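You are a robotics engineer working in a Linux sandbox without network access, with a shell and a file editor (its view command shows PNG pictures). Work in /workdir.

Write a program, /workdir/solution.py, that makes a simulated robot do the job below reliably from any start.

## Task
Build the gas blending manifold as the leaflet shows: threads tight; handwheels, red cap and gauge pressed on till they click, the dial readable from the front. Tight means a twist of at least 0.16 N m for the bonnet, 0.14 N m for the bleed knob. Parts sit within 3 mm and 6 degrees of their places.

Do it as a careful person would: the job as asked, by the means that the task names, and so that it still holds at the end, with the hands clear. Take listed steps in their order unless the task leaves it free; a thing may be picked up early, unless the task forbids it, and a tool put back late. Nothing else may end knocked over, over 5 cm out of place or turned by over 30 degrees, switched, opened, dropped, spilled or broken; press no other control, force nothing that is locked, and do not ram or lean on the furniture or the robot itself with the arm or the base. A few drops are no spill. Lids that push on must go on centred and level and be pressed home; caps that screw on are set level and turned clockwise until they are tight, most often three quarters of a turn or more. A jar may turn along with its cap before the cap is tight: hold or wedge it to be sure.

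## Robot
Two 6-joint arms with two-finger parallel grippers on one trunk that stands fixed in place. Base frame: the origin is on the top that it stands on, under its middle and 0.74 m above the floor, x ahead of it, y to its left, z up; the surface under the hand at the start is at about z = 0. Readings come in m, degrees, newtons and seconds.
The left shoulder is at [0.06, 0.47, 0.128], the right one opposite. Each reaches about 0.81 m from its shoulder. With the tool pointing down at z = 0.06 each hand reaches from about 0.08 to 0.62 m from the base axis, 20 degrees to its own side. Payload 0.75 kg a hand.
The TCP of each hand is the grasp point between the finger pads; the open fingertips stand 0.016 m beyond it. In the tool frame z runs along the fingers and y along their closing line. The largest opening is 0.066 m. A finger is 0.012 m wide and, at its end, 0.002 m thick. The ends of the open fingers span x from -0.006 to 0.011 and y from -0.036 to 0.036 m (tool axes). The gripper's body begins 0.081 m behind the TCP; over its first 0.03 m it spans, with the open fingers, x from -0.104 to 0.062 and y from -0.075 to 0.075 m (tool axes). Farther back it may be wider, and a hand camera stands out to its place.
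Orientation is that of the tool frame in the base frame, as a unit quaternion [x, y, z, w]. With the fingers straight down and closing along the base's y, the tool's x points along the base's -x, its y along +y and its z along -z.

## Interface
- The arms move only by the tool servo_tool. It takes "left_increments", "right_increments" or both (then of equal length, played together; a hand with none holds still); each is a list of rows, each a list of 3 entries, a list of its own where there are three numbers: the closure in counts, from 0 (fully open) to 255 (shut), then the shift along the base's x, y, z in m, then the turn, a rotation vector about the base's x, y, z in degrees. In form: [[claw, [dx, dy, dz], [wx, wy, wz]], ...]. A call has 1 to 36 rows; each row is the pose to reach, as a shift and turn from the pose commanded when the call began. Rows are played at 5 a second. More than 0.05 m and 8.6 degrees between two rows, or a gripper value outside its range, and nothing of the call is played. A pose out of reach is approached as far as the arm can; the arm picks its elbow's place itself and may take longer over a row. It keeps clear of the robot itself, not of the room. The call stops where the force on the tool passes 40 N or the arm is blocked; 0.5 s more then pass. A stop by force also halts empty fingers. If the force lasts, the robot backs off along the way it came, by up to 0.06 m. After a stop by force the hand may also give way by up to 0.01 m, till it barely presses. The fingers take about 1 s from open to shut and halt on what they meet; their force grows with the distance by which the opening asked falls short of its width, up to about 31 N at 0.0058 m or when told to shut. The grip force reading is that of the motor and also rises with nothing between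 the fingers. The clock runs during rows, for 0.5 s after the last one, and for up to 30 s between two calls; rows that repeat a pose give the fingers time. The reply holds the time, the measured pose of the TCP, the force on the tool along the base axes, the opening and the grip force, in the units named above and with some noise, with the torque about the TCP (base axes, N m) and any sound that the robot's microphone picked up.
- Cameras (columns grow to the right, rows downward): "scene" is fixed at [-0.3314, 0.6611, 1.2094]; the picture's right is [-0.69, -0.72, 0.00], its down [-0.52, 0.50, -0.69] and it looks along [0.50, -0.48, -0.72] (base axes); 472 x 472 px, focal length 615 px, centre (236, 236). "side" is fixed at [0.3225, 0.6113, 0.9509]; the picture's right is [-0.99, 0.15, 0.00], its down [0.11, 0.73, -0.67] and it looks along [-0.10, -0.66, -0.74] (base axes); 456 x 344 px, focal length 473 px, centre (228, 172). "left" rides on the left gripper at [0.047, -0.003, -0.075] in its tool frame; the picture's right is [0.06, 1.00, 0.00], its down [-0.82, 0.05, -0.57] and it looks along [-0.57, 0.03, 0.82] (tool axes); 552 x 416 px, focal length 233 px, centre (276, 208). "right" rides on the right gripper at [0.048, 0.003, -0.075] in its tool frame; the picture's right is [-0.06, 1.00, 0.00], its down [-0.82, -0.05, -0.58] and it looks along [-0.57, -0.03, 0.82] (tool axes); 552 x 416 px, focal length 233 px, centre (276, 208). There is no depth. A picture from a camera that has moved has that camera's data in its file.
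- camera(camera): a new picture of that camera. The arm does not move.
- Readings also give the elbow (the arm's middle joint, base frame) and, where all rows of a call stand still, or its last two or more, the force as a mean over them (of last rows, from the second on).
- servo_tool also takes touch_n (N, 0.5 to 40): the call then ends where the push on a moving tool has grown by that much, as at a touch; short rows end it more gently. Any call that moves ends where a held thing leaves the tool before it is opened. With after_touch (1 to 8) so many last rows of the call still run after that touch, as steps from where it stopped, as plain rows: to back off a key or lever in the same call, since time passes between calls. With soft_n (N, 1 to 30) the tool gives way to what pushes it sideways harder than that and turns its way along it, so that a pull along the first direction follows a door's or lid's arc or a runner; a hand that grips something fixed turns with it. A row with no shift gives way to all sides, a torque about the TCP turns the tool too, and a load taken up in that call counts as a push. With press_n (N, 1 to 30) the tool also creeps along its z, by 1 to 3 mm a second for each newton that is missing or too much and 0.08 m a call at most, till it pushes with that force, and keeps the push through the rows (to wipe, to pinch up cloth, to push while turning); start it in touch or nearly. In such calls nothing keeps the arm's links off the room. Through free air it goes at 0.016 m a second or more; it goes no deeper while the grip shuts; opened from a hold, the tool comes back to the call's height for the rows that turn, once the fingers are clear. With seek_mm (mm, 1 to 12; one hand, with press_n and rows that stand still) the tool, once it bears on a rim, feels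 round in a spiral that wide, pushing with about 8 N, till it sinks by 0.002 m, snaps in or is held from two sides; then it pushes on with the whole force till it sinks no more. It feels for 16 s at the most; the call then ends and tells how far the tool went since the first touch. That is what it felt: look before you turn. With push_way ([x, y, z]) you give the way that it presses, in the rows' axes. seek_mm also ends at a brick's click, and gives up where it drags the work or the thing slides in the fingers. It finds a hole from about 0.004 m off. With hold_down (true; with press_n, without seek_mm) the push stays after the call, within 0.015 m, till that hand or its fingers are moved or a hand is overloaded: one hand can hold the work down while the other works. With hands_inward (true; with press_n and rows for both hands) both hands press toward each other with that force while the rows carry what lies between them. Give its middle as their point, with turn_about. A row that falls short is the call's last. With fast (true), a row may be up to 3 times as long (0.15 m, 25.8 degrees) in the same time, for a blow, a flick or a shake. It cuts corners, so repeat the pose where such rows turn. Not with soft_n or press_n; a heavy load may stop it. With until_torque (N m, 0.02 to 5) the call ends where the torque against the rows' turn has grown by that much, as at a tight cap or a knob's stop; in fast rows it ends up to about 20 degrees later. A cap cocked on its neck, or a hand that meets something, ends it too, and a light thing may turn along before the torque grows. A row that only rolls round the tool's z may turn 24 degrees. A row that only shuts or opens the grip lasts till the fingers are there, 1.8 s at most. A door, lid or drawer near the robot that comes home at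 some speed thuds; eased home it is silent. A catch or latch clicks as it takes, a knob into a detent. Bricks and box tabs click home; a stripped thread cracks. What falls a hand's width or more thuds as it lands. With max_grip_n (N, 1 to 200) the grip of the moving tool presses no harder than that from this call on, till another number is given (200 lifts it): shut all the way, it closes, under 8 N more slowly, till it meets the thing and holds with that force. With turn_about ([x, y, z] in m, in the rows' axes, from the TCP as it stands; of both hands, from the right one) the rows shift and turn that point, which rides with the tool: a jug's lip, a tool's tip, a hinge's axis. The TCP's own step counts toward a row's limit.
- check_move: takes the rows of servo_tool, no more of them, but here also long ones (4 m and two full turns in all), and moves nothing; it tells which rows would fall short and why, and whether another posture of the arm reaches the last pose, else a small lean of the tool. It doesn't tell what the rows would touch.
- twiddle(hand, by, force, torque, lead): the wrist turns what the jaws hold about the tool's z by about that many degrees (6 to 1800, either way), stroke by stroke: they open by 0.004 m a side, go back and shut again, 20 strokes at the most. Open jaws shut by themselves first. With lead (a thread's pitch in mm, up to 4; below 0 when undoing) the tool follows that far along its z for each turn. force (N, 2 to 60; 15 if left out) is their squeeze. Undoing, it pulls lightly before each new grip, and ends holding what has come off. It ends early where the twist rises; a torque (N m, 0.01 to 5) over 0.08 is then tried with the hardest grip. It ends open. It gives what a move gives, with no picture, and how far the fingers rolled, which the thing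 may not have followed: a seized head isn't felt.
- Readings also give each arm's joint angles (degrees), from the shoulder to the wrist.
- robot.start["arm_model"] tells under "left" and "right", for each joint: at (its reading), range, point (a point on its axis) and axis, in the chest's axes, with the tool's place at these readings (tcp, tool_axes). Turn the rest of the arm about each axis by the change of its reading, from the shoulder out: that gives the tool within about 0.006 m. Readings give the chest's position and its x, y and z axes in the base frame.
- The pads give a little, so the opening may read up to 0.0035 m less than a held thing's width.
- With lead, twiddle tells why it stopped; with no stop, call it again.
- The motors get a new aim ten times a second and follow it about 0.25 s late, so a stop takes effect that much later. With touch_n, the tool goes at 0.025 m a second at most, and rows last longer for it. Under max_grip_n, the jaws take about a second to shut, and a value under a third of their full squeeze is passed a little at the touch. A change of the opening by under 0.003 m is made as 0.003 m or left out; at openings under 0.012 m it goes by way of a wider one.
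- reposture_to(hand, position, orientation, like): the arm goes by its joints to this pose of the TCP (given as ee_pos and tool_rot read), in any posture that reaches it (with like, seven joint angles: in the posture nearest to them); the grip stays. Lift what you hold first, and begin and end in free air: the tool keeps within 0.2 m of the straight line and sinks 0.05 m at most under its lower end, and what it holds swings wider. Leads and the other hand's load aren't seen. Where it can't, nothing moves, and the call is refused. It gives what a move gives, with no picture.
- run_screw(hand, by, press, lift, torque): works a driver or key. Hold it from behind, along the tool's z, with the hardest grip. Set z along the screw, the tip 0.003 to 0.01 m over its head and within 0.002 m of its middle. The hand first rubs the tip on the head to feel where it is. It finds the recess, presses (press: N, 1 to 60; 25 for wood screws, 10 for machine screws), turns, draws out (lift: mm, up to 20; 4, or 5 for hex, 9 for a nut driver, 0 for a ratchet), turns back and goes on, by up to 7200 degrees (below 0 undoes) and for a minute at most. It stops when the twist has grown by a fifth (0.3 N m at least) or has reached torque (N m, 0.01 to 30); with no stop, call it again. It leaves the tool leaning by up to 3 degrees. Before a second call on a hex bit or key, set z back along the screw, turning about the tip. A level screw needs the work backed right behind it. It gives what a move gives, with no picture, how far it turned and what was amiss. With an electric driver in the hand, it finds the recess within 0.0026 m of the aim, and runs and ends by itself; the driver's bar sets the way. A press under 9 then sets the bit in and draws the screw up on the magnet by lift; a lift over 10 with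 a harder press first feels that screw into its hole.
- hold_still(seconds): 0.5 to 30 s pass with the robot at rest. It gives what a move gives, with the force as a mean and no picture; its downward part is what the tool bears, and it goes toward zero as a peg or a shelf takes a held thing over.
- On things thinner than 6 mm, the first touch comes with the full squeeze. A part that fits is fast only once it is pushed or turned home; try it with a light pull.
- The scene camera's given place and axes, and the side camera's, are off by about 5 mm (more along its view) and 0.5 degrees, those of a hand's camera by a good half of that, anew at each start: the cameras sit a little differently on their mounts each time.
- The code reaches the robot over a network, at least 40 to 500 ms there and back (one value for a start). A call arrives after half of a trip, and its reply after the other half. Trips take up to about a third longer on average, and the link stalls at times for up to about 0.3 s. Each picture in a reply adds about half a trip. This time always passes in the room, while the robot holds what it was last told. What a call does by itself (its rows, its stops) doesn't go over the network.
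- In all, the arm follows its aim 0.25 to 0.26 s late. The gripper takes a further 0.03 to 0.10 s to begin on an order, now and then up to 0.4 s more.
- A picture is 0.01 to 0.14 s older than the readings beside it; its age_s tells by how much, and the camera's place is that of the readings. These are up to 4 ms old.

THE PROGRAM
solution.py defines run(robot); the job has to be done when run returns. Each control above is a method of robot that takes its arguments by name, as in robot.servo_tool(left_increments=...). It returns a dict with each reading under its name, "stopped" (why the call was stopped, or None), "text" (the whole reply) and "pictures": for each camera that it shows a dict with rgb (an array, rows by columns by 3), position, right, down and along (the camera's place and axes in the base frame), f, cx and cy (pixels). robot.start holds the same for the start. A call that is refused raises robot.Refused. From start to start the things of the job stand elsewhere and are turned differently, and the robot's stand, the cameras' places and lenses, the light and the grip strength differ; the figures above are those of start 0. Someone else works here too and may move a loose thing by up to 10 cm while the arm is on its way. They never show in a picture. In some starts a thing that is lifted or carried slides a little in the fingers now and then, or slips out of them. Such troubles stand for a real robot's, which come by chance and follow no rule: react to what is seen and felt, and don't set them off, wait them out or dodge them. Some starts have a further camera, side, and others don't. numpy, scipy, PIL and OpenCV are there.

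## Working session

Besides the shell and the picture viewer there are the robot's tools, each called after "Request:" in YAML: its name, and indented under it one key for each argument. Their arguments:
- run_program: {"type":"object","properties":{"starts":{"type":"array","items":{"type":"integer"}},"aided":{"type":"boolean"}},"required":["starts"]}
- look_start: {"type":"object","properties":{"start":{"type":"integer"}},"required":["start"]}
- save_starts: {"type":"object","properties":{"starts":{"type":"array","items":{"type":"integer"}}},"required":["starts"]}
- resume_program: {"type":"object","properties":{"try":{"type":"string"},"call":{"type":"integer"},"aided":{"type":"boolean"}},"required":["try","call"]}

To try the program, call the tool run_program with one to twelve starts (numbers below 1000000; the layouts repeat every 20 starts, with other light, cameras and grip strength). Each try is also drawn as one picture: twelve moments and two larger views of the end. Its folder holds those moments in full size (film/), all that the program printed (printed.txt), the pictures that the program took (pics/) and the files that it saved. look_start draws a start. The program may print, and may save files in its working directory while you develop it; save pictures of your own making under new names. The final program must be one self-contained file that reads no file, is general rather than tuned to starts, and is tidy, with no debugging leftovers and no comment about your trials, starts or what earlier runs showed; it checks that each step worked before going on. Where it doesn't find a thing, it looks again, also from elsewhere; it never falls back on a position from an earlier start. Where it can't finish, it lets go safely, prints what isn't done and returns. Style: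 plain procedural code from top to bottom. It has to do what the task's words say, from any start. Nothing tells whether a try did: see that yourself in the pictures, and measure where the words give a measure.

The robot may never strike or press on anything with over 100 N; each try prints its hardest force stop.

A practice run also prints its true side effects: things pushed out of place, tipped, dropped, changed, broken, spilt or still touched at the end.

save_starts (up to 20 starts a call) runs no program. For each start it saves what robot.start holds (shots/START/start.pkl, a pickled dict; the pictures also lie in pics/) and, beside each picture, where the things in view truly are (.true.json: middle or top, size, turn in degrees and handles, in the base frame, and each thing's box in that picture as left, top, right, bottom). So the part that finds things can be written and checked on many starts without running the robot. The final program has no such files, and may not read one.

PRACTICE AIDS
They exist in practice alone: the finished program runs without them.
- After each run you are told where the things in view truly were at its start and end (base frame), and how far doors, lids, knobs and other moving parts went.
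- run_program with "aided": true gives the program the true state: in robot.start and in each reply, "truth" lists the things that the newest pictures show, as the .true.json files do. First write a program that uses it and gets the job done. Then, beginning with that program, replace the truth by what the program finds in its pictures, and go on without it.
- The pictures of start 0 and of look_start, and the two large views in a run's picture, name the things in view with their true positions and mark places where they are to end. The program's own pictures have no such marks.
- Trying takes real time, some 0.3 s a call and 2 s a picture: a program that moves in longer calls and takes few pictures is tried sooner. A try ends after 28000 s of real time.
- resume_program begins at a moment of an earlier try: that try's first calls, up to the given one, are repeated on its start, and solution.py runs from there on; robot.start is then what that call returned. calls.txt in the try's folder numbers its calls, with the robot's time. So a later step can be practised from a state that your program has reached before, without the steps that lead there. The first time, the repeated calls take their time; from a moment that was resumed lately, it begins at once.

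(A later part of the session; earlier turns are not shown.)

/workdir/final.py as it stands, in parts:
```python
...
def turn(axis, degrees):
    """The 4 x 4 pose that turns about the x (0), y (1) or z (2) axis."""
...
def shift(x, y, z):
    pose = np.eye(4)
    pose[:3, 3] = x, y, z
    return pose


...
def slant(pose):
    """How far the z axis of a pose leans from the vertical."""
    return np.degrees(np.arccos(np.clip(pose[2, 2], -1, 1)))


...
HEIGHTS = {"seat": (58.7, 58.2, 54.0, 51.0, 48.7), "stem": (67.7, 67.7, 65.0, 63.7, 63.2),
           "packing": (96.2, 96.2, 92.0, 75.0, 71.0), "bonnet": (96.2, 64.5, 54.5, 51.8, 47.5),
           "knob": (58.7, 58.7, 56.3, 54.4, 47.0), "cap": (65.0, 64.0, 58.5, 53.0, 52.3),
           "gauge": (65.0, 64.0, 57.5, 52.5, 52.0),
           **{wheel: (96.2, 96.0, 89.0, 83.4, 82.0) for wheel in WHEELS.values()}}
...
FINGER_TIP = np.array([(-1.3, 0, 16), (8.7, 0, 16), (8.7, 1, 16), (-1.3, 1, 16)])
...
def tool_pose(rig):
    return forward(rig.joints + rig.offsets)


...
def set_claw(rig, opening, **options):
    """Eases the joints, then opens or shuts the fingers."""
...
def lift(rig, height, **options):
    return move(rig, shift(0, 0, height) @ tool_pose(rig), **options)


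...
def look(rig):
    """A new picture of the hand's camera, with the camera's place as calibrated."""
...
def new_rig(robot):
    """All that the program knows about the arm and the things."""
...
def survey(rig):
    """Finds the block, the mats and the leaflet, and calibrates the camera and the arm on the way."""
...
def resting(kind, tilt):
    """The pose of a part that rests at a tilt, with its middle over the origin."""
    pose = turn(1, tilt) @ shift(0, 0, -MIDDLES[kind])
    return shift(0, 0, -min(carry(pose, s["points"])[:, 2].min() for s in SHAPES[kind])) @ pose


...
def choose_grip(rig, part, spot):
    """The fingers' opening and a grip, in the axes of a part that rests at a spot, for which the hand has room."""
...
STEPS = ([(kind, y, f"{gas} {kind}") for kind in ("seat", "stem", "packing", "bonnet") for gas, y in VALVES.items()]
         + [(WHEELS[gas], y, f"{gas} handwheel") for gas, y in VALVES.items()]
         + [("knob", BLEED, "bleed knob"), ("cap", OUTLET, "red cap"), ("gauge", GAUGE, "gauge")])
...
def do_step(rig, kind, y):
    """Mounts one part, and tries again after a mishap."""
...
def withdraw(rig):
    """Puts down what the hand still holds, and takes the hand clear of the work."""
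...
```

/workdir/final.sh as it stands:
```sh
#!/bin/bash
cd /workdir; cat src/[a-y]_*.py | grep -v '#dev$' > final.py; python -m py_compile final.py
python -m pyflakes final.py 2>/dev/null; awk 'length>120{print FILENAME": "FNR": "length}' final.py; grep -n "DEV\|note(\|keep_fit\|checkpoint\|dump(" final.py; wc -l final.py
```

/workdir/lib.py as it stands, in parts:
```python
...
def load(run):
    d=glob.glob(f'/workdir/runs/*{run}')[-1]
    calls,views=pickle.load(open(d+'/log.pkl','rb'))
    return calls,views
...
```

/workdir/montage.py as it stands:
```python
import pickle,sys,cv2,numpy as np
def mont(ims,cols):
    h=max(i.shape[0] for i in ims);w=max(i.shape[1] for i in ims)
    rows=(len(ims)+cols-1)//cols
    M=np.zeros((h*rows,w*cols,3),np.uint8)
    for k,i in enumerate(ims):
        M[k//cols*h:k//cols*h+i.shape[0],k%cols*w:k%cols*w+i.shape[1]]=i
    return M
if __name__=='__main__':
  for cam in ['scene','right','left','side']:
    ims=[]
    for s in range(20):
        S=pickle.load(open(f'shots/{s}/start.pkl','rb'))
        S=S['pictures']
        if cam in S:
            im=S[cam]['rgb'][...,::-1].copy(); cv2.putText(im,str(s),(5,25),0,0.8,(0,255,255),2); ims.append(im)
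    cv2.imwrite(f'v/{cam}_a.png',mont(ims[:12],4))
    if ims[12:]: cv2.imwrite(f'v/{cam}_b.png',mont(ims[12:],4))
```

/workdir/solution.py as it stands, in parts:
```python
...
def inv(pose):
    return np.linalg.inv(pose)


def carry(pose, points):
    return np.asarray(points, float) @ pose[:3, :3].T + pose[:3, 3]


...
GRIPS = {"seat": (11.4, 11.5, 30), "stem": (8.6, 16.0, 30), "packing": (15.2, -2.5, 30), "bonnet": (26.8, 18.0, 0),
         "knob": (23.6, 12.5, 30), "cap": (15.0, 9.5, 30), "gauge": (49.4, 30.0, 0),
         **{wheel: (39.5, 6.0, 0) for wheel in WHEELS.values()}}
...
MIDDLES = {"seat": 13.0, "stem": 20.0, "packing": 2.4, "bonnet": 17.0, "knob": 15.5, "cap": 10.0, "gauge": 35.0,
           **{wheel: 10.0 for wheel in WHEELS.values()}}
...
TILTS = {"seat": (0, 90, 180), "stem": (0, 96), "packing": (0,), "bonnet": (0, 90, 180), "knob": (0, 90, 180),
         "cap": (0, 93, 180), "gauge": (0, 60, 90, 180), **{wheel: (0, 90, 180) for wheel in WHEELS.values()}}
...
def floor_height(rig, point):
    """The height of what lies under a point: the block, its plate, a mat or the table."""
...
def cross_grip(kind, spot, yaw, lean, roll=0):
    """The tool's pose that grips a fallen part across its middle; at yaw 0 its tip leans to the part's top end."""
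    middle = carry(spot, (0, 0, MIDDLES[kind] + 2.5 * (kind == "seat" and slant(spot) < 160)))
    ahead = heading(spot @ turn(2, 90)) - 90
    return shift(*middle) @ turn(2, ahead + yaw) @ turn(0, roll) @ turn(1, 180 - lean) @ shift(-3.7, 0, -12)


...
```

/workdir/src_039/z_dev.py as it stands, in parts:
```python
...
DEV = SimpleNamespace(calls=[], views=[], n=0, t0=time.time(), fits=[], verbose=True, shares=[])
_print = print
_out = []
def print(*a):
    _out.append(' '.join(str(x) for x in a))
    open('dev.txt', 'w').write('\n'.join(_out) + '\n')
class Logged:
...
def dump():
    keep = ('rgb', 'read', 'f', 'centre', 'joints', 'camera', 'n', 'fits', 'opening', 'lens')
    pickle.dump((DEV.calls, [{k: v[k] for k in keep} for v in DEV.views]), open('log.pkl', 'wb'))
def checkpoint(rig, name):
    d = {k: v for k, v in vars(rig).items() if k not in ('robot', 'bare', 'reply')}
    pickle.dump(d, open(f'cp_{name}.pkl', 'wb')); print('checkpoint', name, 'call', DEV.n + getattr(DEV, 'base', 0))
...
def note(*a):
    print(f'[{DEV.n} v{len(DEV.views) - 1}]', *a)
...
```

View /workdir/v/a.png

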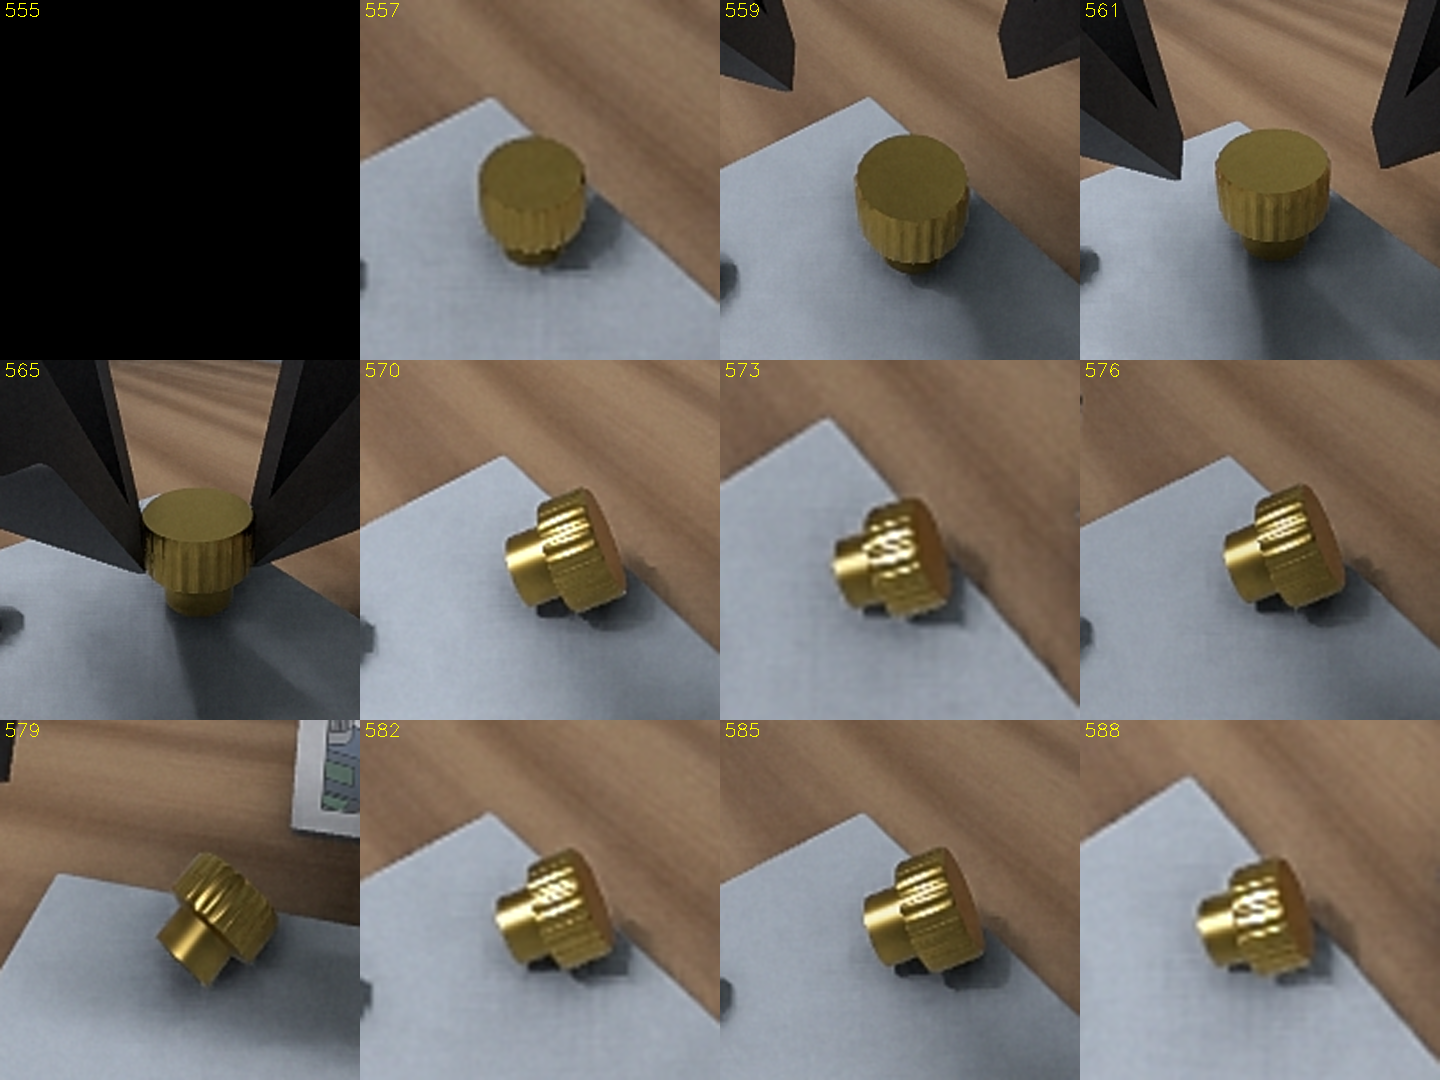

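```bash
cd /workdir && cat x19.py | head -60; cat build.sh; cat src/z_dev.py | head -90; grep -n "def posture" -A28 solution.py; grep -n "def new_rig" -A25 solution.py;  grep -n "def survey" -A32 solution.py
```

```text
def main(robot):
    rig = resume(robot, '/workdir/runs/037_start5/cp_dropgauge0.pkl')
    part = next(p for p in rig.parts if p.kind == 'gauge')
    part.holder, part.pose, part.fallen, rig.claw, rig.slack = None, shift(397, -596, 8), True, claw_counts(63.4), np.zeros(6)
    do_step(rig, 'gauge', GAUGE); withdraw(rig); look(rig); note('END ok', rig.reply['t'])
def run(robot):
    try:
        main(Logged(robot))
    except Exception:
        import traceback; print(traceback.format_exc())
    dump(); _print(_out[-1][-300:], 'real time', round(time.time() - DEV.t0))
    raise SystemError('practice build')
#!/bin/bash
# usage: build.sh experiment.py
cd /workdir; cat src/[a-y]_*.py src/z_dev.py "$@" > solution.py; python -m py_compile solution.py


# ================================================================ dev harness
import pickle, time
np.set_printoptions(precision=2, suppress=True, linewidth=200)
DEV = SimpleNamespace(calls=[], views=[], n=0, t0=time.time(), fits=[], verbose=True, shares=[])
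_print = print
_out = []
def print(*a):
    _out.append(' '.join(str(x) for x in a))
    open('dev.txt', 'w').write('\n'.join(_out) + '\n')
class Logged:
    def __init__(s, r): s.r = r; s.start = r.start; s.Refused = r.Refused
    def __getattr__(s, name):
        def call(**k):
            if time.time() - DEV.t0 > 900: raise RuntimeError('dev time cap')
            o = getattr(s.r, name)(**k); DEV.n += 1
            DEV.calls.append((name, k, {a: b for a, b in o.items() if a != 'pictures'}))
            return o
        return call
_look = look
def look(rig):
    v = _look(rig); v['fits'] = []
    DEV.views.append(dict({k: v[k] for k in ('read', 'f', 'centre', 'joints', 'camera', 'fits')}, rgb=v['rgb'], n=DEV.n, opening=rig.opening, lens=rig.lens)); return v
def keep_fit(view, f):
    if 'fits' in view: view['fits'].append(dict(pose=f['pose'], share=f['share'], length=f['length'], hit=f['hit'].astype(np.float16), line=dict(points=f['line']['points'].astype(np.float32))))
def dump():
    keep = ('rgb', 'read', 'f', 'centre', 'joints', 'camera', 'n', 'fits', 'opening', 'lens')
    pickle.dump((DEV.calls, [{k: v[k] for k in keep} for v in DEV.views]), open('log.pkl', 'wb'))
def checkpoint(rig, name):
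    d = {k: v for k, v in vars(rig).items() if k not in ('robot', 'bare', 'reply')}
    pickle.dump(d, open(f'cp_{name}.pkl', 'wb')); print('checkpoint', name, 'call', DEV.n + getattr(DEV, 'base', 0))
def extra(reply):
    return ' | '.join(l for l in reply['text'].split('\n') if not l.startswith(('t:', 'left', 'right_', 'chest', 'right joints')))
def state(rig, tag=''):
    r = rig.reply
    print(f"[{DEV.n}] t={r['t']} {tag} pos", tool_pose(rig)[:3, 3], 'F', r.get('right_mean force', r['right_contact_force']), 'M', r['right_moment'], 'w', round(rig.opening, 1), r['right_gripper_force'], extra(r))
_run = run
def run(robot):
    try:
        main(Logged(robot))
    except Exception:
        import traceback; print(traceback.format_exc())
    finally:
        dump(); _print(_out[-1][-260:] if _out else '', 'real time', round(time.time() - DEV.t0))
def resume(robot, path):
    rig = new_rig(robot)
    d = pickle.load(open(path, 'rb')); vars(rig).update(d); take_reading(rig, robot.start)
    return rig
def note(*a):
    print(f'[{DEV.n} v{len(DEV.views) - 1}]', *a)
def truth(rig, word='', camera='right'):
    r = rig.robot.camera(camera=camera)
    if camera != 'right' and camera in r['pictures']:
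        cv2.imwrite(f'{camera}_{DEV.n}.png', np.asarray(r['pictures'][camera]['rgb'])[..., ::-1])
    return [(t['name'], t['centre'], t['yaw'], t['tilt']) for t in r.get('truth', []) if word in str(t)]
483:def posture(pose):
484-    """The joint angles for a pose, or None where they would come near a limit."""
485-    if np.linalg.norm(carry(pose, (0, 0, -200)) - SHOULDER) > 602:
486-        return None
487-    roll = wrap(bearing(pose) - heading(pose @ turn(2, 90)) + 90)
488-    try:
489-        joints = backward(pose, np.array([bearing(pose), 0, 90, 0, 80, roll]))
490-    except OutOfReach:
491-        return None
492-    return joints if (joints > RANGES[:, 0]).all() and (joints < RANGES[:, 1]).all() else None
493-
494-
495-def within_reach(pose):
496-    """A tool pose, drawn in towards the shoulder if the arm cannot stretch so far."""
497-    x, y, z = carry(pose, (0, 0, -200)) - SHOULDER
498-    excess = max(0.0, 1 - np.sqrt((603 ** 2 - z ** 2) / (x ** 2 + y ** 2)))
499-    return shift(-excess * x, -excess * y, 0) @ pose
500-
501-
502-def upright(x, y, z, yaw, lean=0.0):
503-    """A tool pose that points down, or leans its tip towards the yaw's direction."""
504-    return shift(x, y, z) @ turn(2, yaw) @ turn(1, 180 - lean)
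505-
506-
507-def tool_pose(rig):
508-    return forward(rig.joints + rig.offsets)
509-
510-
511-def take_reading(rig, reply):
782:def new_rig(robot):
783-    """All that the program knows about the arm and the things."""
784-    rig = SimpleNamespace(robot=robot, offsets=np.zeros(6), slack=np.zeros(6), lens=LENS, claw=0,
785-                          clicked=False, biases=[], places={}, sightings=[], parts=[],
786-                          bare={"block": block_shape(), "leaflet": leaflet_shape()})
787-    for name, (half_width, pockets) in MATS.items():
788-        rig.bare[name] = mat_shape(half_width, pockets)
789-        rig.parts += [SimpleNamespace(kind=kind, holder=name, pose=shift(x, y, z), pockets={name: shift(x, y, z)},
790-                                      stray=False, in_place=False) for kind, x, y, z in pockets]
791-    take_reading(rig, robot.start)
792-    return rig
793-
794-
795-def park_left_arm(rig):
796-    """Takes the left hand out of the right arm's way."""
797-    way = np.array([0.35, 0.47, 0.3]) - rig.reply["left_ee_pos"]
798-    if way[1] > 0.1:
799-        count = int(np.linalg.norm(way) / 0.04) + 1
800-        rig.robot.servo_tool(left_increments=[[0, (way * (i + 1) / count).tolist(), [0, 0, 0]] for i in range(count)])
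801-
802-
803-def calibrate_on(rig, view, name, near, span):
804-    """Searches a picture for the block or a mat, and calibrates the arm on it."""
805-    pose = discover(rig, view, name, near, span)
806-    if pose is not None:
807-        rig.sightings.append((name, view["joints"], inv(pose) @ view["camera"] @ inv(rig.lens)))
812:def survey(rig):
813-    """Finds the block, the mats and the leaflet, and calibrates the camera and the arm on the way."""
814-    park_left_arm(rig)
815-    lens_known = False
816-    spots = [(320, -250), (280, -150), (280, -350), (350, -200), (250, -250)]
817-    for x, y in spots:
818-        move(rig, upright(x, y, 250, 0))
819-        view = look(rig)
820-        lens_known = lens_known or calibrate_lens(rig, view)
821-        if lens_known and calibrate_on(rig, view, "block", shift(x, y, 0), 130):
822-            break
823-    else:
824-        raise Hopeless("the block was not found")
825-    block = rig.places["block"]
826-    for y, yaw, lean in (60, 0, 20), (-60, 0, 0), (0, 50, 10):
827-        move(rig, block @ upright(10, y, 150, yaw, lean))
828-        calibrate_on(rig, look(rig), "block", rig.places["block"], 0)
829-    for name, side, yaw, lean in ("valve mat", 1, 50, 15), ("manifold mat", -1, 0, 0):
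830-        for x, y in (0, 280), (0, 220), (-60, 280), (60, 280), (0, 340):
831-            middle = shift(block[0, 3] + x, block[1, 3] + side * y, 0)
832-            move(rig, middle @ upright(0, 0, 200, yaw, lean))
833-            if calibrate_on(rig, look(rig), name, middle, 90):
834-                break
835-        else:
836-            raise Hopeless(f"the {name} was not found")
837-    for y in 0, -110, 110:
838-        over = shift(block[0, 3], block[1, 3] + y, 0)
839-        move(rig, over @ upright(0, 0, 260, 0, 10))
840-        if discover(rig, look(rig), "leaflet", over @ shift(160, 0, 0), 130) is not None:
841-            break
842-
843-
844-# ---------------------------------------------------------------- choosing poses of the hand
```

```bash
cd /workdir && cat > t61.py <<'E'
from lib import *
import time
class R:
    start=pickle.load(open('shots/9/start.pkl','rb'))
rig=new_rig(R)
rig.places={'block':shift(323,-247,0)@turn(2,5),'valve mat':shift(321,45,0),'manifold mat':shift(320,-535,0),'leaflet':shift(569-75,-143,0)@turn(2,1)}
print([ (p.kind,p.holder) for p in rig.parts][:3])
part=next(p for p in rig.parts if p.kind=='knob')
rig.parts=[p for p in rig.parts if p.kind in('knob','cap','gauge')]
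part.fallen=True
for h in range(0,360,30):
    spot=shift(421,78,8)@turn(2,h)@resting('knob',90)
    t=time.time()
    try:
        o,g=choose_grip(rig,part,spot); print(h,o,round(slant(g)),round(slant(spot@g)),round(time.time()-t,1))
    except Trouble as e: print(h,e,round(time.time()-t,1))
E
python t61.py
```

```text
[('seat', 'valve mat'), ('stem', 'valve mat'), ('packing', 'valve mat')]
0 41.6 68 154 0.1
30 41.6 62 152 0.0
60 41.6 64 154 0.1
90 41.6 62 152 0.1
120 41.6 61 148 0.1
150 the knob lies where the hand cannot get at it 0.1
180 41.6 140 130 0.1
210 41.6 140 130 0.0
240 41.6 137 133 0.0
270 41.6 140 130 0.1
300 41.6 125 142 0.2
330 the knob lies where the hand cannot get at it 0.1
```

```bash
cd /workdir && cat > t62.py <<'E'
from lib import *
import time
from multiprocessing import Pool
class R:
    start=pickle.load(open('shots/9/start.pkl','rb'))
def mk(rolls):
    def fg(kind, spot):
        inverted, options = slant(spot) > 160, []
        for yaw in range(0, 360, 15 if inverted else 180):
            for lean in range(-52, 57, 3):
                for roll in [0] if inverted else rolls:
                    pose = cross_grip(kind, spot, yaw, lean, roll)
                    left = 180 - slant(inv(spot) @ pose) - 90 * inverted
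                    options.append(((left ** 2 + 0.85 * lean ** 2) / 90 + 4 * abs(roll), pose))
        return options
    return fg
def job(a):
    global fallen_grips
    kind,x,y,rolls=a
    import lib; lib.fallen_grips=mk(rolls)
    rig=new_rig(R)
    rig.places={'block':shift(323,-247,0)@turn(2,5),'valve mat':shift(321,45,0),'manifold mat':shift(320,-535,0),'leaflet':shift(569-75,-143,0)@turn(2,1)}
    part=next(p for p in rig.parts if p.kind==kind)
    rig.parts=[part]; part.fallen=True; s=''
    for h in range(0,360,30):
        spot=shift(x,y,floor_height(rig,(x,y,0)))@turn(2,h)@resting(kind,TILTS[kind][1])
        try:
            o,g=choose_grip(rig,part,spot); t=spot@g
            roll=np.degrees(np.arcsin(abs(t[2,1]))); sh=t[2,3]-(carry(spot,(0,0,MIDDLES[kind]))[2]-12*t[2,2]-3.7*t[2,0])
            s+=f' {o-GRIPS[kind][0]:2.0f}/{roll:2.0f}/{sh:3.1f}'
        except Trouble as e: s+='     ---- '
    return f'{kind:5} {x} {y:4} {len(rolls)}'+s
jobs=[(k,x,y,r) for k,x,y in [('knob',421,78),('knob',445,100),('knob',400,130),('knob',460,140),('cap',420,10),('cap',440,50),('stem',310,110),('seat',260,120)] for r in ([0,-15,15],[0,-15,15,-22,22,-29,29,-36,36])]
with Pool(4) as p:
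    for l in p.map(job,jobs): print(l)
E
time python t62.py; nproc; sed -n 511,640p solution.py
```

```text
knob  421   78 3 18/15/0.0 18/ 0/0.0 18/ 0/0.0 18/ 0/0.0 18/15/0.0     ----  18/ 0/-0.0 18/ 0/-0.0 18/ 0/0.0 18/ 0/-0.0 18/15/0.0     ---- 
knob  421   78 9 18/22/1.1 18/ 0/0.0 18/ 0/0.0 18/ 0/0.0 18/22/0.7 18/29/3.7 18/ 0/-0.0 18/ 0/-0.0 18/ 0/0.0 18/ 0/-0.0 18/15/0.0 18/29/2.7
knob  445  100 3 18/15/0.0 18/ 0/0.0 18/ 0/0.0 18/15/0.0     ----      ----  18/15/0.0 18/ 0/0.0 18/ 0/0.0 18/15/0.1     ----      ---- 
knob  445  100 9 18/22/1.7 18/ 0/0.0 18/ 0/0.0 18/15/0.0 18/29/3.1 18/36/4.3 18/15/0.0 18/ 0/0.0 18/ 0/0.0 18/15/0.1 18/29/3.1 18/36/4.2
knob  400  130 3     ----  18/ 0/0.0 18/ 0/0.0 18/ 0/0.0     ----      ----      ----  18/ 0/0.0 18/ 0/0.0 18/ 0/0.0     ----      ---- 
knob  400  130 9 18/29/3.2 18/ 0/0.0 18/ 0/0.0 18/ 0/0.0 18/22/2.3  8/36/1.0 18/22/1.9 18/ 0/0.0 18/ 0/0.0 18/ 0/0.0 18/22/2.3  8/36/2.9
knob  460  140 3     ----  18/15/0.0 18/ 0/0.0     ----      ----      ----      ----  18/15/0.0 18/ 0/0.0     ----      ----      ---- 
knob  460  140 9  8/36/2.6 18/15/0.0 18/ 0/0.0 18/22/2.5     ----      ----   8/36/2.6 18/15/0.0 18/ 0/0.0 18/22/2.5     ----      ---- 
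cap   420   10 3 18/ 0/0.0 18/ 0/-0.0 18/ 0/0.0 18/ 0/0.0 18/15/1.2 18/15/2.6 18/ 0/-0.0 18/ 0/0.0 18/ 0/0.0 18/ 0/-0.0 18/15/2.7 18/15/2.3
cap   420   10 9 18/ 0/0.0 18/ 0/-0.0 18/ 0/0.0 18/ 0/0.0 18/15/1.2 18/15/2.6 18/ 0/-0.0 18/ 0/0.0 18/ 0/0.0 18/ 0/-0.0 18/15/2.7 18/15/2.3
cap   440   50 3 18/ 0/-0.0 18/ 0/-0.0 18/ 0/0.0 18/ 0/0.0 18/15/2.0     ----  18/ 0/-0.0 18/ 0/0.0 18/ 0/0.0 18/ 0/0.0 18/15/2.2     ---- 
cap   440   50 9 18/ 0/-0.0 18/ 0/-0.0 18/ 0/0.0 18/ 0/0.0 18/22/2.2 18/22/3.7 18/ 0/-0.0 18/ 0/0.0 18/ 0/0.0 18/ 0/0.0 18/15/2.2 18/22/2.2
stem  310  110 3  8/15/1.9  8/ 0/0.4 18/ 0/0.3 18/ 0/0.3 18/15/4.5     ----   8/15/2.3  8/ 0/1.1 18/ 0/1.2 18/ 0/1.2 18/15/4.5     ---- 
stem  310  110 9  8/15/1.9  8/ 0/0.4 18/ 0/0.3 18/ 0/0.3 18/15/4.5  8/22/3.0  8/15/2.3  8/ 0/1.1 18/ 0/1.2 18/ 0/1.2 18/15/4.5  8/22/3.4
seat  260  120 3  9/15/1.8 18/15/3.2 18/ 0/0.2 18/ 0/0.0 18/15/4.6  9/15/1.5  8/15/2.1 18/15/3.9 18/ 0/0.8 18/ 0/0.7 18/15/4.6  9/15/3.3
seat  260  120 9 18/29/7.4 18/15/3.2 18/ 0/0.2 18/ 0/0.0 18/15/4.6  9/15/1.5  9/29/4.4 18/15/3.9 18/ 0/0.8 18/ 0/0.7 18/15/4.6  9/15/3.3
2
def take_reading(rig, reply):
    pose = shift(*1000 * np.array(reply["right_ee_pos"]))
    pose[:3, :3] = Rotation.from_quat(reply["right_tool_rot"]).as_matrix()
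    rig.joints = backward(pose, np.delete(reply["right_joint angles"], 2))
    rig.opening = 1000 * reply["right_grip_width"]
    rig.clicked = rig.clicked or "snap" in reply.get("text", "")
    rig.reply = reply
    return reply


def play_rows(rig, aims, claws=None, **options):
    """Commands a series of joint angles, as steps from the command that stands."""
    start, rows = forward(rig.joints + rig.slack + SAG), []
    for aim, claw in zip(aims, claws or [rig.claw] * len(aims)):
        step = gap(start, forward(aim + SAG))
        rows.append([int(claw), (step[:3] / 1000).tolist(), step[3:].tolist()])
    try:
        return take_reading(rig, rig.robot.servo_tool(right_increments=rows, **options))
    except rig.robot.Refused as refusal:
        rig.slack = -SAG
        raise Trouble(f"a move was refused ({refusal})") from refusal


def route(rig, goals, stride, swing):
    """Joint readings along straight lines through the goals."""
    pose, joints, path = tool_pose(rig), rig.joints + rig.offsets, [rig.joints]
    for goal in goals:
        way = gap(pose, goal)
        count = int(max(np.linalg.norm(way[:3]) / stride, np.linalg.norm(way[3:]) / swing)) + 1
        for share in np.arange(1, count + 1) / count:
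            between = shift(*pose[:3, 3]) @ nudge(share * way) @ shift(*-pose[:3, 3]) @ pose
            joints = backward(within_reach(between), joints)
            path.append(joints - rig.offsets)
        pose = goal


def lead(path):
    """Commands for a path that run ahead of each joint by its friction."""
    return path[1:] + PLAY * np.clip(np.diff(path, axis=0) / 0.01, -1, 1)


def follow(rig, aims, goal, trust, **options):
    """Commands joint angles that are to lead to a goal.

    The share of the miss that trust gives is put down to the arm, and the next move makes up for it.
    """
    for first in range(0, len(aims), 36):
        some = aims[first:first + 36]
        reply = play_rows(rig, some, **options)
        rig.slack = some[-1] - rig.joints
        if reply["stopped"]:
            rig.slack = -SAG
            if "until_torque" in options and "torque" in reply["stopped"]:
                return reply
            raise Trouble("the arm was stopped: " + reply["stopped"])
        if "out of reach" in reply["text"] and np.abs(rig.slack).max() > 2.5:
            rig.slack = -SAG
            raise OutOfReach("the arm fell short of a pose")
    rig.slack -= trust * (goal - rig.joints)
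    return reply


def move(rig, *goals, stride=30.0, relax=True, trust=1.0, **options):
    """Moves through the goals; relaxed, it leaves the joints unstrained, so that they do not creep."""
    path = route(rig, goals, stride, 18.0 if "fast" in options else 6.5)
    aims = list(lead(path))
    return follow(rig, aims + [aims[-1], aims[-1], path[-1]] * relax, path[-1], trust, **options)


def sink(rig, goal, point, trust=0.4):
    """A short, exact move down to a goal, for the sake of one point of the tool.

    Shoulder and elbow never turn back, as their friction would spoil the move; the wrist makes up for them.
    """
    joints = rig.joints + rig.offsets
    pose, slopes = forward(joints, True)
    slopes[:3] += np.radians(np.cross(slopes[3:].T, pose[:3, :3] @ point)).T
    slopes *= np.array([3, 3, 2, 1, 1, 1])[:, None]
    least = [-np.inf, 0, 0, -np.inf, -np.inf, -np.inf]
    step = lsq_linear(slopes, slopes @ (backward(goal, joints) - joints), (least, np.inf), "bvls").x
    play = PLAY * np.clip(step / 0.01, -1, 1)
    play[1:3] = PLAY[1:3]
    count = int(np.linalg.norm(gap(pose, goal).reshape(2, 3), axis=1).max() / 6) + 1
    aims = [rig.joints + play + step * (i + 1) / count for i in range(count)]
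    return follow(rig, aims, rig.joints + step, trust)


def leaflet_room(rig, points):
    """How far the nearest of some points is from the leaflet or the wall behind its stand (below zero inside)."""
    if "leaflet" not in rig.places:
        return np.inf
    place, stand = rig.places["leaflet"], rig.bare["leaflet"][0]
    return min((carry(inv(place), points) @ stand["normals"].T - stand["offsets"]).max(-1).min(),
               place[0, 3] + STAND_DEPTH - points[..., 0].max())


def travel(rig, *goals):
    """Moves to distant poses in front of the leaflet, and turns the wrist the way that its joints allow."""
    joints, stations = posture(goals[0]), []
    if joints is None:
        raise OutOfReach("a pose is out of reach")
    way = gap(tool_pose(rig), goals[0])[:3]
    count = int(max(np.abs(joints - rig.joints).max() / 40, np.linalg.norm(way) / 120)) + 1
    for share in np.arange(1, count) / count:
        station = forward(rig.joints + share * (joints - rig.joints))
        station[:3, 3] = tool_pose(rig)[:3, 3] + share * way
        while leaflet_room(rig, carry(station, HAND_POINTS)) < 20:
            station[0, 3] -= 10
        stations.append(station)
    return move(rig, *stations, *goals)


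def claw_counts(opening):
    return round(255 * (1 - min(opening, 66) / 66))


def set_claw(rig, opening, **options):
    """Eases the joints, then opens or shuts the fingers."""
    aim, before = rig.joints, rig.claw
    rig.claw = claw_counts(opening)
    reply = play_rows(rig, [aim] * 4, [before, before, rig.claw, rig.claw], **options)
    rig.slack = aim - rig.joints
    return reply


def lift(rig, height, **options):
    return move(rig, shift(0, 0, height) @ tool_pose(rig), **options)


real	0m46.655s
user	1m13.167s
sys	0m0.268s
```

```bash
cd /workdir && f=$(grep -l "def fallen_grips" src/*.py) && python - "$f" <<'E'
import sys
f=sys.argv[1]; s=open(f).read()
s=s.replace("for roll in [0] if inverted else [0, -15, 15]:","for roll in [0] if inverted else [0, -15, 15, -22, 22, -29, 29, -36, 36]:")
old=s[s.index("    for spare, room in (18, 0.5), (9, 0), (8, -6):"):s.index("        with suppress(OutOfReach):\n            return opening, inv(spot)")]
new='''    for spare, room, shortest in (18, 0.5, 2), (9, 0, 3), (8, -6, np.inf):
        opening, options = GRIPS[part.kind][0] + spare, []
        tips = np.vstack([FINGER_TIP + (0, side * opening / 2, 0) for side in (1, -1)])
        for cost, pose in (fallen_grips if part.fallen else upright_grips)(part.kind, spot):
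            short = max(0.0, floor + 0.5 - carry(pose, tips)[:, 2].min())
            if short < shortest or not part.fallen:
                options.append((cost + (3 * short ** 2 if part.fallen else 50 * short), shift(0, 0, short) @ pose))
'''
s=s.replace(old,new); open(f,'w').write(s)
E
cat > x20.py <<'E'
def main(robot):
    rig = new_rig(robot)
    for kind, y, _ in STEPS[:15]:
        p = next(p for p in rig.parts if p.kind == kind and not p.in_place)
        p.holder, p.in_place, p.pose = 'block', True, shift(0, y, HEIGHTS[kind][4])
    part = next(p for p in rig.parts if p.kind == 'knob')
    part.holder, part.pose, part.fallen = None, tool_pose(rig), False
    set_claw(rig, 66); lift(rig, 120)
    survey(rig); checkpoint(rig, 'surveyed')
    for kind, y, _ in STEPS[15:16]:
        do_step(rig, kind, y); note('done', kind, rig.reply['t'])
    withdraw(rig); look(rig); note('END ok', rig.reply['t'])
def run(robot):
    try:
        main(Logged(robot))
    except Exception:
        import traceback; print(traceback.format_exc())
    dump(); _print(_out[-1][-300:], 'real time', round(time.time() - DEV.t0))
E
./build.sh x20.py && diff -r src src_039
```

```text
diff -r src/i_hand.py src_039/i_hand.py
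34c34
<             for roll in [0] if inverted else [0, -15, 15, -22, 22, -29, 29, -36, 36]:
---
>             for roll in [0] if inverted else [0, -15, 15]:
44c44
<     for spare, room, shortest in (18, 0.5, 2), (9, 0, 3), (8, -6, np.inf):
---
>     for spare, room in (18, 0.5), (9, 0), (8, -6):
49,50c49
<             if short < shortest or not part.fallen:
<                 options.append((cost + (3 * short ** 2 if part.fallen else 50 * short), shift(0, 0, short) @ pose))
---
>             options.append((cost + (3 * short ** 2 if part.fallen else 50 * short), shift(0, 0, short) @ pose))
```

Request:
resume_program:
  try: "039_start49"
  call: 516
  aided: true

```text
start 49: the program ran to its end; ended at 805 s after 0 calls; force stops 0; side effects: none; picture: runs/040_start49/film.png
truly, at the start (base frame, m): manifold block middle [0.323, -0.247, 0.033], turned -85.0 degrees; valve seat middle [0.248, 0.1, 0.017], turned -90.0 degrees; valve stem middle [0.306, 0.1, 0.024], turned -90.0 degrees; stem packing middle [0.366, 0.1, 0.02], turned -90.0 degrees; valve seat middle [0.248, 0.045, 0.017], turned -90.0 degrees; valve stem middle [0.306, 0.045, 0.024], turned -90.0 degrees; stem packing middle [0.366, 0.045, 0.02], turned -90.0 degrees; valve seat middle [0.248, -0.01, 0.017], turned -90.0 degrees; valve stem middle [0.306, -0.01, 0.024], turned -90.0 degrees; stem packing middle [0.366, -0.01, 0.02], turned -90.0 degrees; bonnet middle [0.248, -0.473, 0.025], turned -90.0 degrees; black handwheel middle [0.312, -0.535, 0.018], turned -90.0 degrees; bonnet middle [0.248, -0.535, 0.025], turned -90.0 degrees; green handwheel middle [0.312, -0.597, 0.018], turned -90.0 degrees; bonnet middle [0.248, -0.597, 0.025], turned -90.0 degrees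; orange handwheel middle [0.312, -0.473, 0.018], turned -90.0 degrees
truly, at the end (base frame, m): manifold block middle [0.323, -0.247, 0.033], turned -85.0 degrees; bonnet middle [0.319, -0.199, 0.064], turned 57.0 degrees; black handwheel middle [0.319, -0.199, 0.093], turned -85.0 degrees; bonnet middle [0.324, -0.262, 0.064], turned 56.0 degrees; green handwheel middle [0.324, -0.262, 0.093], turned -86.0 degrees; bonnet middle [0.329, -0.324, 0.064], turned 58.0 degrees; orange handwheel middle [0.33, -0.324, 0.093], turned -85.0 degrees; bleed knob middle [0.418, 0.08, 0.02], turned -113.0 degrees; red outlet cap middle [0.413, 0.01, 0.017], turned -90.0 degrees; line gauge middle [0.386, -0.535, 0.03], turned -90.0 degrees; valve parts board middle [0.321, 0.045, 0.01], turned -90.0 degrees; manifold leaflet middle [0.569, -0.143, 0.133], turned -89.0 degrees; orange towel middle [0.248, 0.31, 0.019], its own corners [[0.218, 0.262, 0.003], [0.162, 0.346, 0.003], [0.197, 0.359, 0.04], [0.371, 0.225, 0.003]], 36% lying open
tions))
                             ~~~~~~~~~~~~~~~~~~~~^^^^^^^^^^^^^^^^^^^^^^^^^^^^^^^^^^
  File "solution.py", line 1660, in call
    if time.time() - DEV.t0 > 900: raise RuntimeError('dev time cap')
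                                   ^^^^^^^^^^^^^^^^^^^^^^^^^^^^^^^^^^
RuntimeError: dev time cap
 real time 1035
```

```bash
cd /workdir && sed -i 's/^    rig = new_rig(robot)$/    DEV.t0 = time.time(); rig = new_rig(robot)/' x20.py && ./build.sh x20.py
```

```text
(no output)
```

Request:
resume_program:
  try: "039_start49"
  call: 516
  aided: true

```text
start 49: the program ran to its end; ended at 1232 s after 201 calls; force stops 0; side effects: none; picture: runs/041_start49/film.png
truly, at the start (base frame, m): manifold block middle [0.323, -0.247, 0.033], turned -85.0 degrees; valve seat middle [0.248, 0.1, 0.017], turned -90.0 degrees; valve stem middle [0.306, 0.1, 0.024], turned -90.0 degrees; stem packing middle [0.366, 0.1, 0.02], turned -90.0 degrees; valve seat middle [0.248, 0.045, 0.017], turned -90.0 degrees; valve stem middle [0.306, 0.045, 0.024], turned -90.0 degrees; stem packing middle [0.366, 0.045, 0.02], turned -90.0 degrees; valve seat middle [0.248, -0.01, 0.017], turned -90.0 degrees; valve stem middle [0.306, -0.01, 0.024], turned -90.0 degrees; stem packing middle [0.366, -0.01, 0.02], turned -90.0 degrees; bonnet middle [0.248, -0.473, 0.025], turned -90.0 degrees; black handwheel middle [0.312, -0.535, 0.018], turned -90.0 degrees; bonnet middle [0.248, -0.535, 0.025], turned -90.0 degrees; green handwheel middle [0.312, -0.597, 0.018], turned -90.0 degrees; bonnet middle [0.248, -0.597, 0.025], turned -90.0 degrees; orange handwheel middle [0.312, -0.473, 0.018], turned -90.0 degrees
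truly, at the end (base frame, m): manifold block middle [0.322, -0.247, 0.033], turned -85.0 degrees; bonnet middle [0.318, -0.199, 0.064], turned 57.0 degrees; black handwheel middle [0.319, -0.199, 0.093], turned -85.0 degrees; bonnet middle [0.324, -0.262, 0.064], turned 56.0 degrees; green handwheel middle [0.324, -0.262, 0.093], turned -86.0 degrees; bonnet middle [0.329, -0.325, 0.064], turned 58.0 degrees; orange handwheel middle [0.33, -0.324, 0.093], turned -85.0 degrees; bleed knob middle [0.314, -0.145, 0.058], turned -171.0 degrees; red outlet cap middle [0.413, 0.01, 0.017], turned -90.0 degrees; line gauge middle [0.386, -0.535, 0.03], turned -90.0 degrees; orange towel middle [0.248, 0.31, 0.019], its own corners [[0.218, 0.262, 0.003], [0.162, 0.346, 0.003], [0.197, 0.359, 0.04], [0.371, 0.225, 0.003]], 36% lying open; manifold leaflet middle [0.569, -0.143, 0.133], turned -89.0 degrees; valve parts board middle [0.321, 0.045, 0.01], turned -90.0 degrees; manifold parts board middle [0.32, -0.535, 0.008], turned -90.0 degrees
[201 v29] END ok 1232.0 real time 790
```

```bash
cd /workdir; ./final.sh; cp final.py solution.py; diff final_039.py solution.py; cat runs/041_start49/dev.txt | cut -c1-200 | tail -70
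```

```text
1616 final.py
1192c1192
<             for roll in [0] if inverted else [0, -15, 15]:
---
>             for roll in [0] if inverted else [0, -15, 15, -22, 22, -29, 29, -36, 36]:
1202c1202
<     for spare, room in (18, 0.5), (9, 0), (8, -6):
---
>     for spare, room, shortest in (18, 0.5, 2), (9, 0, 3), (8, -6, np.inf):
1207c1207,1208
<             options.append((cost + (3 * short ** 2 if part.fallen else 50 * short), shift(0, 0, short) @ pose))
---
>             if short < shortest or not part.fallen:
>                 options.append((cost + (3 * short ** 2 if part.fallen else 50 * short), shift(0, 0, short) @ pose))
[54 v16]   chose 45 of which risk 0 at [368.89  11.07 198.63] yaw 57 lean 15 [57. 36. 43. -0. 86.  0.] 66
[57 v17]   spotted [(0.91, [408.0, 67.0, 24.0], 0), (0.9, [408.0, 67.0, 24.0], 0), (0.54, [411.0, 70.0, 14.0], 180), (0.54, [411.0, 70.0, 14.0], 180), (0.54, [411.0, 70.0, 14.0], 180)]
[57 v17]   chose 90 of which risk 0 at [392.23  42.48 101.61] yaw 57 lean 30 [57. 34. 69. -0. 47.  0.] 66
[59 v18]   spotted [(0.84, [407.0, 67.0, 24.0], 0), (0.43, [409.0, 70.0, 20.0], 90), (0.39, [408.0, 68.0, 20.0], 90), (0.38, [409.0, 62.0, 20.0], 90), (0.35, [409.0, 68.0, 20.0], 90)]
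[59 v18]   spotted [(0.84, [407.0, 67.0, 24.0], 0), (0.84, [407.0, 67.0, 24.0], 1), (0.83, [407.0, 67.0, 24.0], 1), (0.83, [404.0, 62.0, 31.0], 43), (0.81, [404.0, 62.0, 32.0], 47)]
[59 v18]   chose 40 of which risk 0 at [379.98  58.25 101.63] yaw 17 lean 30 [ 66.  43.  53. -24.  65.  55.] 66
[62 v19]   spotted [(0.8, [408.0, 67.0, 24.0], 0), (0.45, [411.0, 68.0, 20.0], 90), (0.44, [411.0, 68.0, 20.0], 90), (0.37, [410.0, 64.0, 20.0], 90), (0.36, [411.0, 68.0, 20.0], 90)]
[62 v19]   spotted [(0.82, [407.0, 67.0, 24.0], 1), (0.81, [407.0, 67.0, 24.0], 0), (0.81, [407.0, 67.0, 24.0], 0), (0.74, [401.0, 66.0, 31.0], 37), (0.73, [402.0, 65.0, 31.0], 44)]
[62 v19]   agreed [(0.82, '', 0, 103, 24), (0.82, '', 0, -163, 24), (0.77, 'P', 1, 139, 24), (0.77, 'P', 0, 114, 24), (0.77, 'P', 0, 174, 24), (0.77, 'P', 0, -162, 24), (0.76, 'P', 1, 157, 24)]
[62 v19]   chose 45 of which risk 0 at [381.15  26.12 171.31] yaw 57 lean 15 [57. 41. 39.  0. 85. -0.] 66
[65 v20] sight valve mat 0.84/286 [ 0.36 -0.1   0.54  0.29 -0.06 -0.06]
[65 v20]   chose 0 of which risk 0 at [406.    63.86  37.23] yaw 57 lean 30 [57. 44. 64. -0. 42.  0.] 41.6
[67 v21] sight valve mat 0.78/161 [-0.53  0.02  0.19  0.25 -0.13  0.16]
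[67 v21]   fit knob 0.82/152 [-0.61 -0.65 -0.24 -0.08  0.05  0.  ] 
[69 v22] sight valve mat 0.70/166 [-0.4   0.12  0.33  0.23 -0.11  0.08]
[69 v22]   fit knob 0.77/148 [ 0.02  0.2  -0.13 -0.14 -0.15 -0.  ] 
[70 v22]    at [-0.65 -0.12  1.21  0.12  0.01  0.12]
[71 v22]    at [-1.19 -0.6   0.11  0.29  0.13 -0.18]
[72] t=958.9 closed pos [403.99  62.72  37.23] F [0.1, -0.31, 0.37] M [0.21, -0.22, 0.01] w 23.2 33.2 
[73 v23]   fit knob 0.92/110 [-0.17 -0.    0.01  0.   -0.01 -0.  ] 
[73 v23] in hand [ 0.54  0.   -0.07 -0.    0.33  0.32] 56.79608817585901
[74 v23]   chose 22 of which risk 0 at [ 318.34 -149.43   83.3 ] yaw -10 lean 30 [ 65.  11. 110. -36.  56.  95.] 37.6
[76 v24] sight block 0.69/420 [-0.55  1.7   0.83 -0.06  0.07  0.01]
[76 v24]   fit knob 0.90/110 [-0.35 -0.    0.15  0.   -0.13  0.  ] 
[78 v25] sight block 0.81/308 [-0.27  0.46  0.54 -0.07  0.04  0.08]
[78 v25]   fit knob 0.91/111 [-0.07 -0.   -0.02 -0.    0.22 -0.  ] 
[79 v25]   down [-0.59  0.96 64.73] [0.2, 1.0, 3.4] [ 0.09 -0.02] 
[80 v25]   down [-0.14  0.16 61.81] [-0.4, 1.4, 3.1] [-0.16 -0.09] 
[81 v25]   down [-0.26  0.19 60.49] [0.1, 0.4, 1.8] [-0.03 -0.1 ] 
[82 v25]   down [ 0.34  0.06 57.62] [0.1, 1.1, 2.9] [0.12 0.13] 
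[83 v25]   down [-0.21 -0.17 54.9 ] [0.2, 0.8, 5.5] [-0.07  0.02] 
[84 v25]   down [-0.13 -0.19 54.83] [-3.1, -0.1, 12.1] [-0.25 -0.19] 
[84 v25] PASSED knob 0 [-0.13 -0.19 54.83]
[89 v26] sight block 0.82/300 [ 0.99 -1.14  0.26  0.14  0.11  0.04]
[89 v26]   fit knob 0.91/153 [-0.04 -0.06  0.1   0.47  0.33  0.  ] 
[91 v27] sight block 0.77/266 [-0.29  0.17  0.21  0.16  0.19  0.08]
[91 v27]   fit knob 0.85/152 [-0.04 -0.13  0.23 -0.01  0.15 -0.  ] 
[95 v27]   turned 90 54.4 [ 0.15  0.07 54.23] [-1.1, -2.3, 0.1] [0.18, -0.18, 0.03] 23.2 
[99 v27]   turned 90 54.1 [-0.76 -0.58 54.73] [-1.3, -2.0, 0.4] [0.33, -0.06, -0.04] 23.2 
[103 v27]   turned 90 53.8 [-0.89 -0.93 53.63] [-0.4, -0.6, 0.5] [0.21, 0.16, 0.0] 23.2 
[107 v27]   turned 90 53.5 [-1.43 -1.34 54.67] [-2.6, -0.9, 0.0] [0.0, 0.09, 0.06] 23.2 
[111 v27]   turned 90 53.2 [ 1.08  1.   54.67] [2.4, 1.6, -0.5] [0.26, -0.08, -0.01] 22.9 
[115 v27]   turned 90 52.9 [-0.39 -0.48 53.11] [0.3, 0.6, 0.3] [0.05, 0.16, 0.02] 23.2 
[119 v27]   turned 90 52.5 [-1.31 -0.9  51.5 ] [-1.7, -3.5, 0.3] [0.33, -0.13, 0.0] 23.2 
[123 v27]   turned 90 52.2 [-0.39 -0.25 52.41] [-0.8, -1.2, -0.6] [0.32, -0.01, 0.04] 22.9 
[127 v27]   turned 90 51.9 [-0.99 -1.06 52.51] [-5.2, -6.2, 0.2] [0.36, 0.01, -0.02] 22.9 
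[131 v27]   turned 91 51.6 [-0.08  0.01 51.84] [-1.8, -4.4, -0.1] [0.38, 0.11, -0.03] 22.9 
[135 v27]   turned 90 51.3 [-1.06 -0.88 51.32] [-1.7, -1.2, -0.4] [0.3, -0.03, 0.0] 23.2 
[139 v27]   turned 90 51.0 [-0.56 -0.05 51.91] [-0.8, -1.0, -0.1] [0.22, 0.07, 0.04] 23.2 
[143 v27]   turned 90 50.7 [-1.56 -1.26 50.4 ] [-4.8, -3.7, -0.2] [0.18, -0.24, 0.06] 23.2 
[147 v27]   turned 90 50.4 [-0.97 -0.81 50.35] [-3.0, -3.3, -0.5] [0.33, -0.07, 0.01] 23.2 
[151 v27]   turned 90 50.0 [-0.82 -0.41 50.51] [-0.2, -0.8, -0.4] [0.3, 0.02, 0.03] 23.2 
[155 v27]   turned 90 49.7 [-0.38 -0.34 51.28] [-3.3, -4.3, -0.1] [0.27, 0.05, 0.01] 23.2 
[159 v27]   turned 90 49.4 [-1.81 -1.66 49.34] [-1.4, -2.2, -0.4] [0.02, 0.04, 0.04] 23.2 
[163 v27]   turned 91 49.1 [-0.66 -0.29 49.53] [-0.7, -1.2, -0.1] [0.33, -0.01, 0.02] 23.2 
[167 v27]   turned 90 48.8 [-0.63 -0.43 48.62] [-1.9, -1.6, -0.5] [0.37, 0.01, -0.02] 23.2 
[171 v27]   turned 90 48.5 [-0.76 -0.3  49.72] [-3.0, -3.1, -0.1] [0.4, -0.1, -0.01] 23.2 
[175 v27]   turned 91 48.2 [-1.75 -1.5  48.82] [-2.1, -2.7, -0.1] [0.33, 0.11, -0.01] 23.2 
[179 v27]   turned 90 47.8 [-0.64 -0.21 47.1 ] [-1.0, -1.6, -0.3] [0.4, -0.03, 0.01] 23.2 
[183 v27]   turned 90 47.5 [-1.36 -1.1  47.3 ] [-0.6, -0.8, 0.7] [0.14, 0.0, 0.06] 23.2 
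[187 v27]   turned 90 47.2 [-0.82 -0.21 48.4 ] [-0.7, -1.5, 0.6] [0.37, -0.06, 0.06] 23.2 
[191 v27]   turned 18 47.2 [-0.37 -0.42 48.17] [-1.1, -0.8, -1.0] [0.05, -0.14, -0.23] 23.2 stopped in row 4 (right hand): the torque grew by the amount asked; the commanded pose is now the measured o
[192 v27]   tighten -71.8 [-0.12, 0.09, -0.07] 
[193 v27]   tighten -71.7 [-0.05, 0.11, 0.07] 
[194 v27]   tighten -71.6 [-0.1, 0.14, 0.26] 
[195 v27]   tighten -70.8 [-0.11, 0.16, 0.35] 
[198 v28] sight block 0.76/258 [-0.27 -0.38 -0.01  0.17 -0.08  0.08]
[198 v28]   fit knob 0.90/152 [-0.04  0.03 -0.21 -0.08  0.12 -0.  ] 
[198 v28] done knob 1224.6
[201 v29] END ok 1232.0
```

```bash
cd /workdir && cp final.py final_042.py && cp -r src src_042 && cmp final_042.py solution.py && python -m py_compile solution.py && grep -c "DEV\|note(" solution.py
```

```text
0
```

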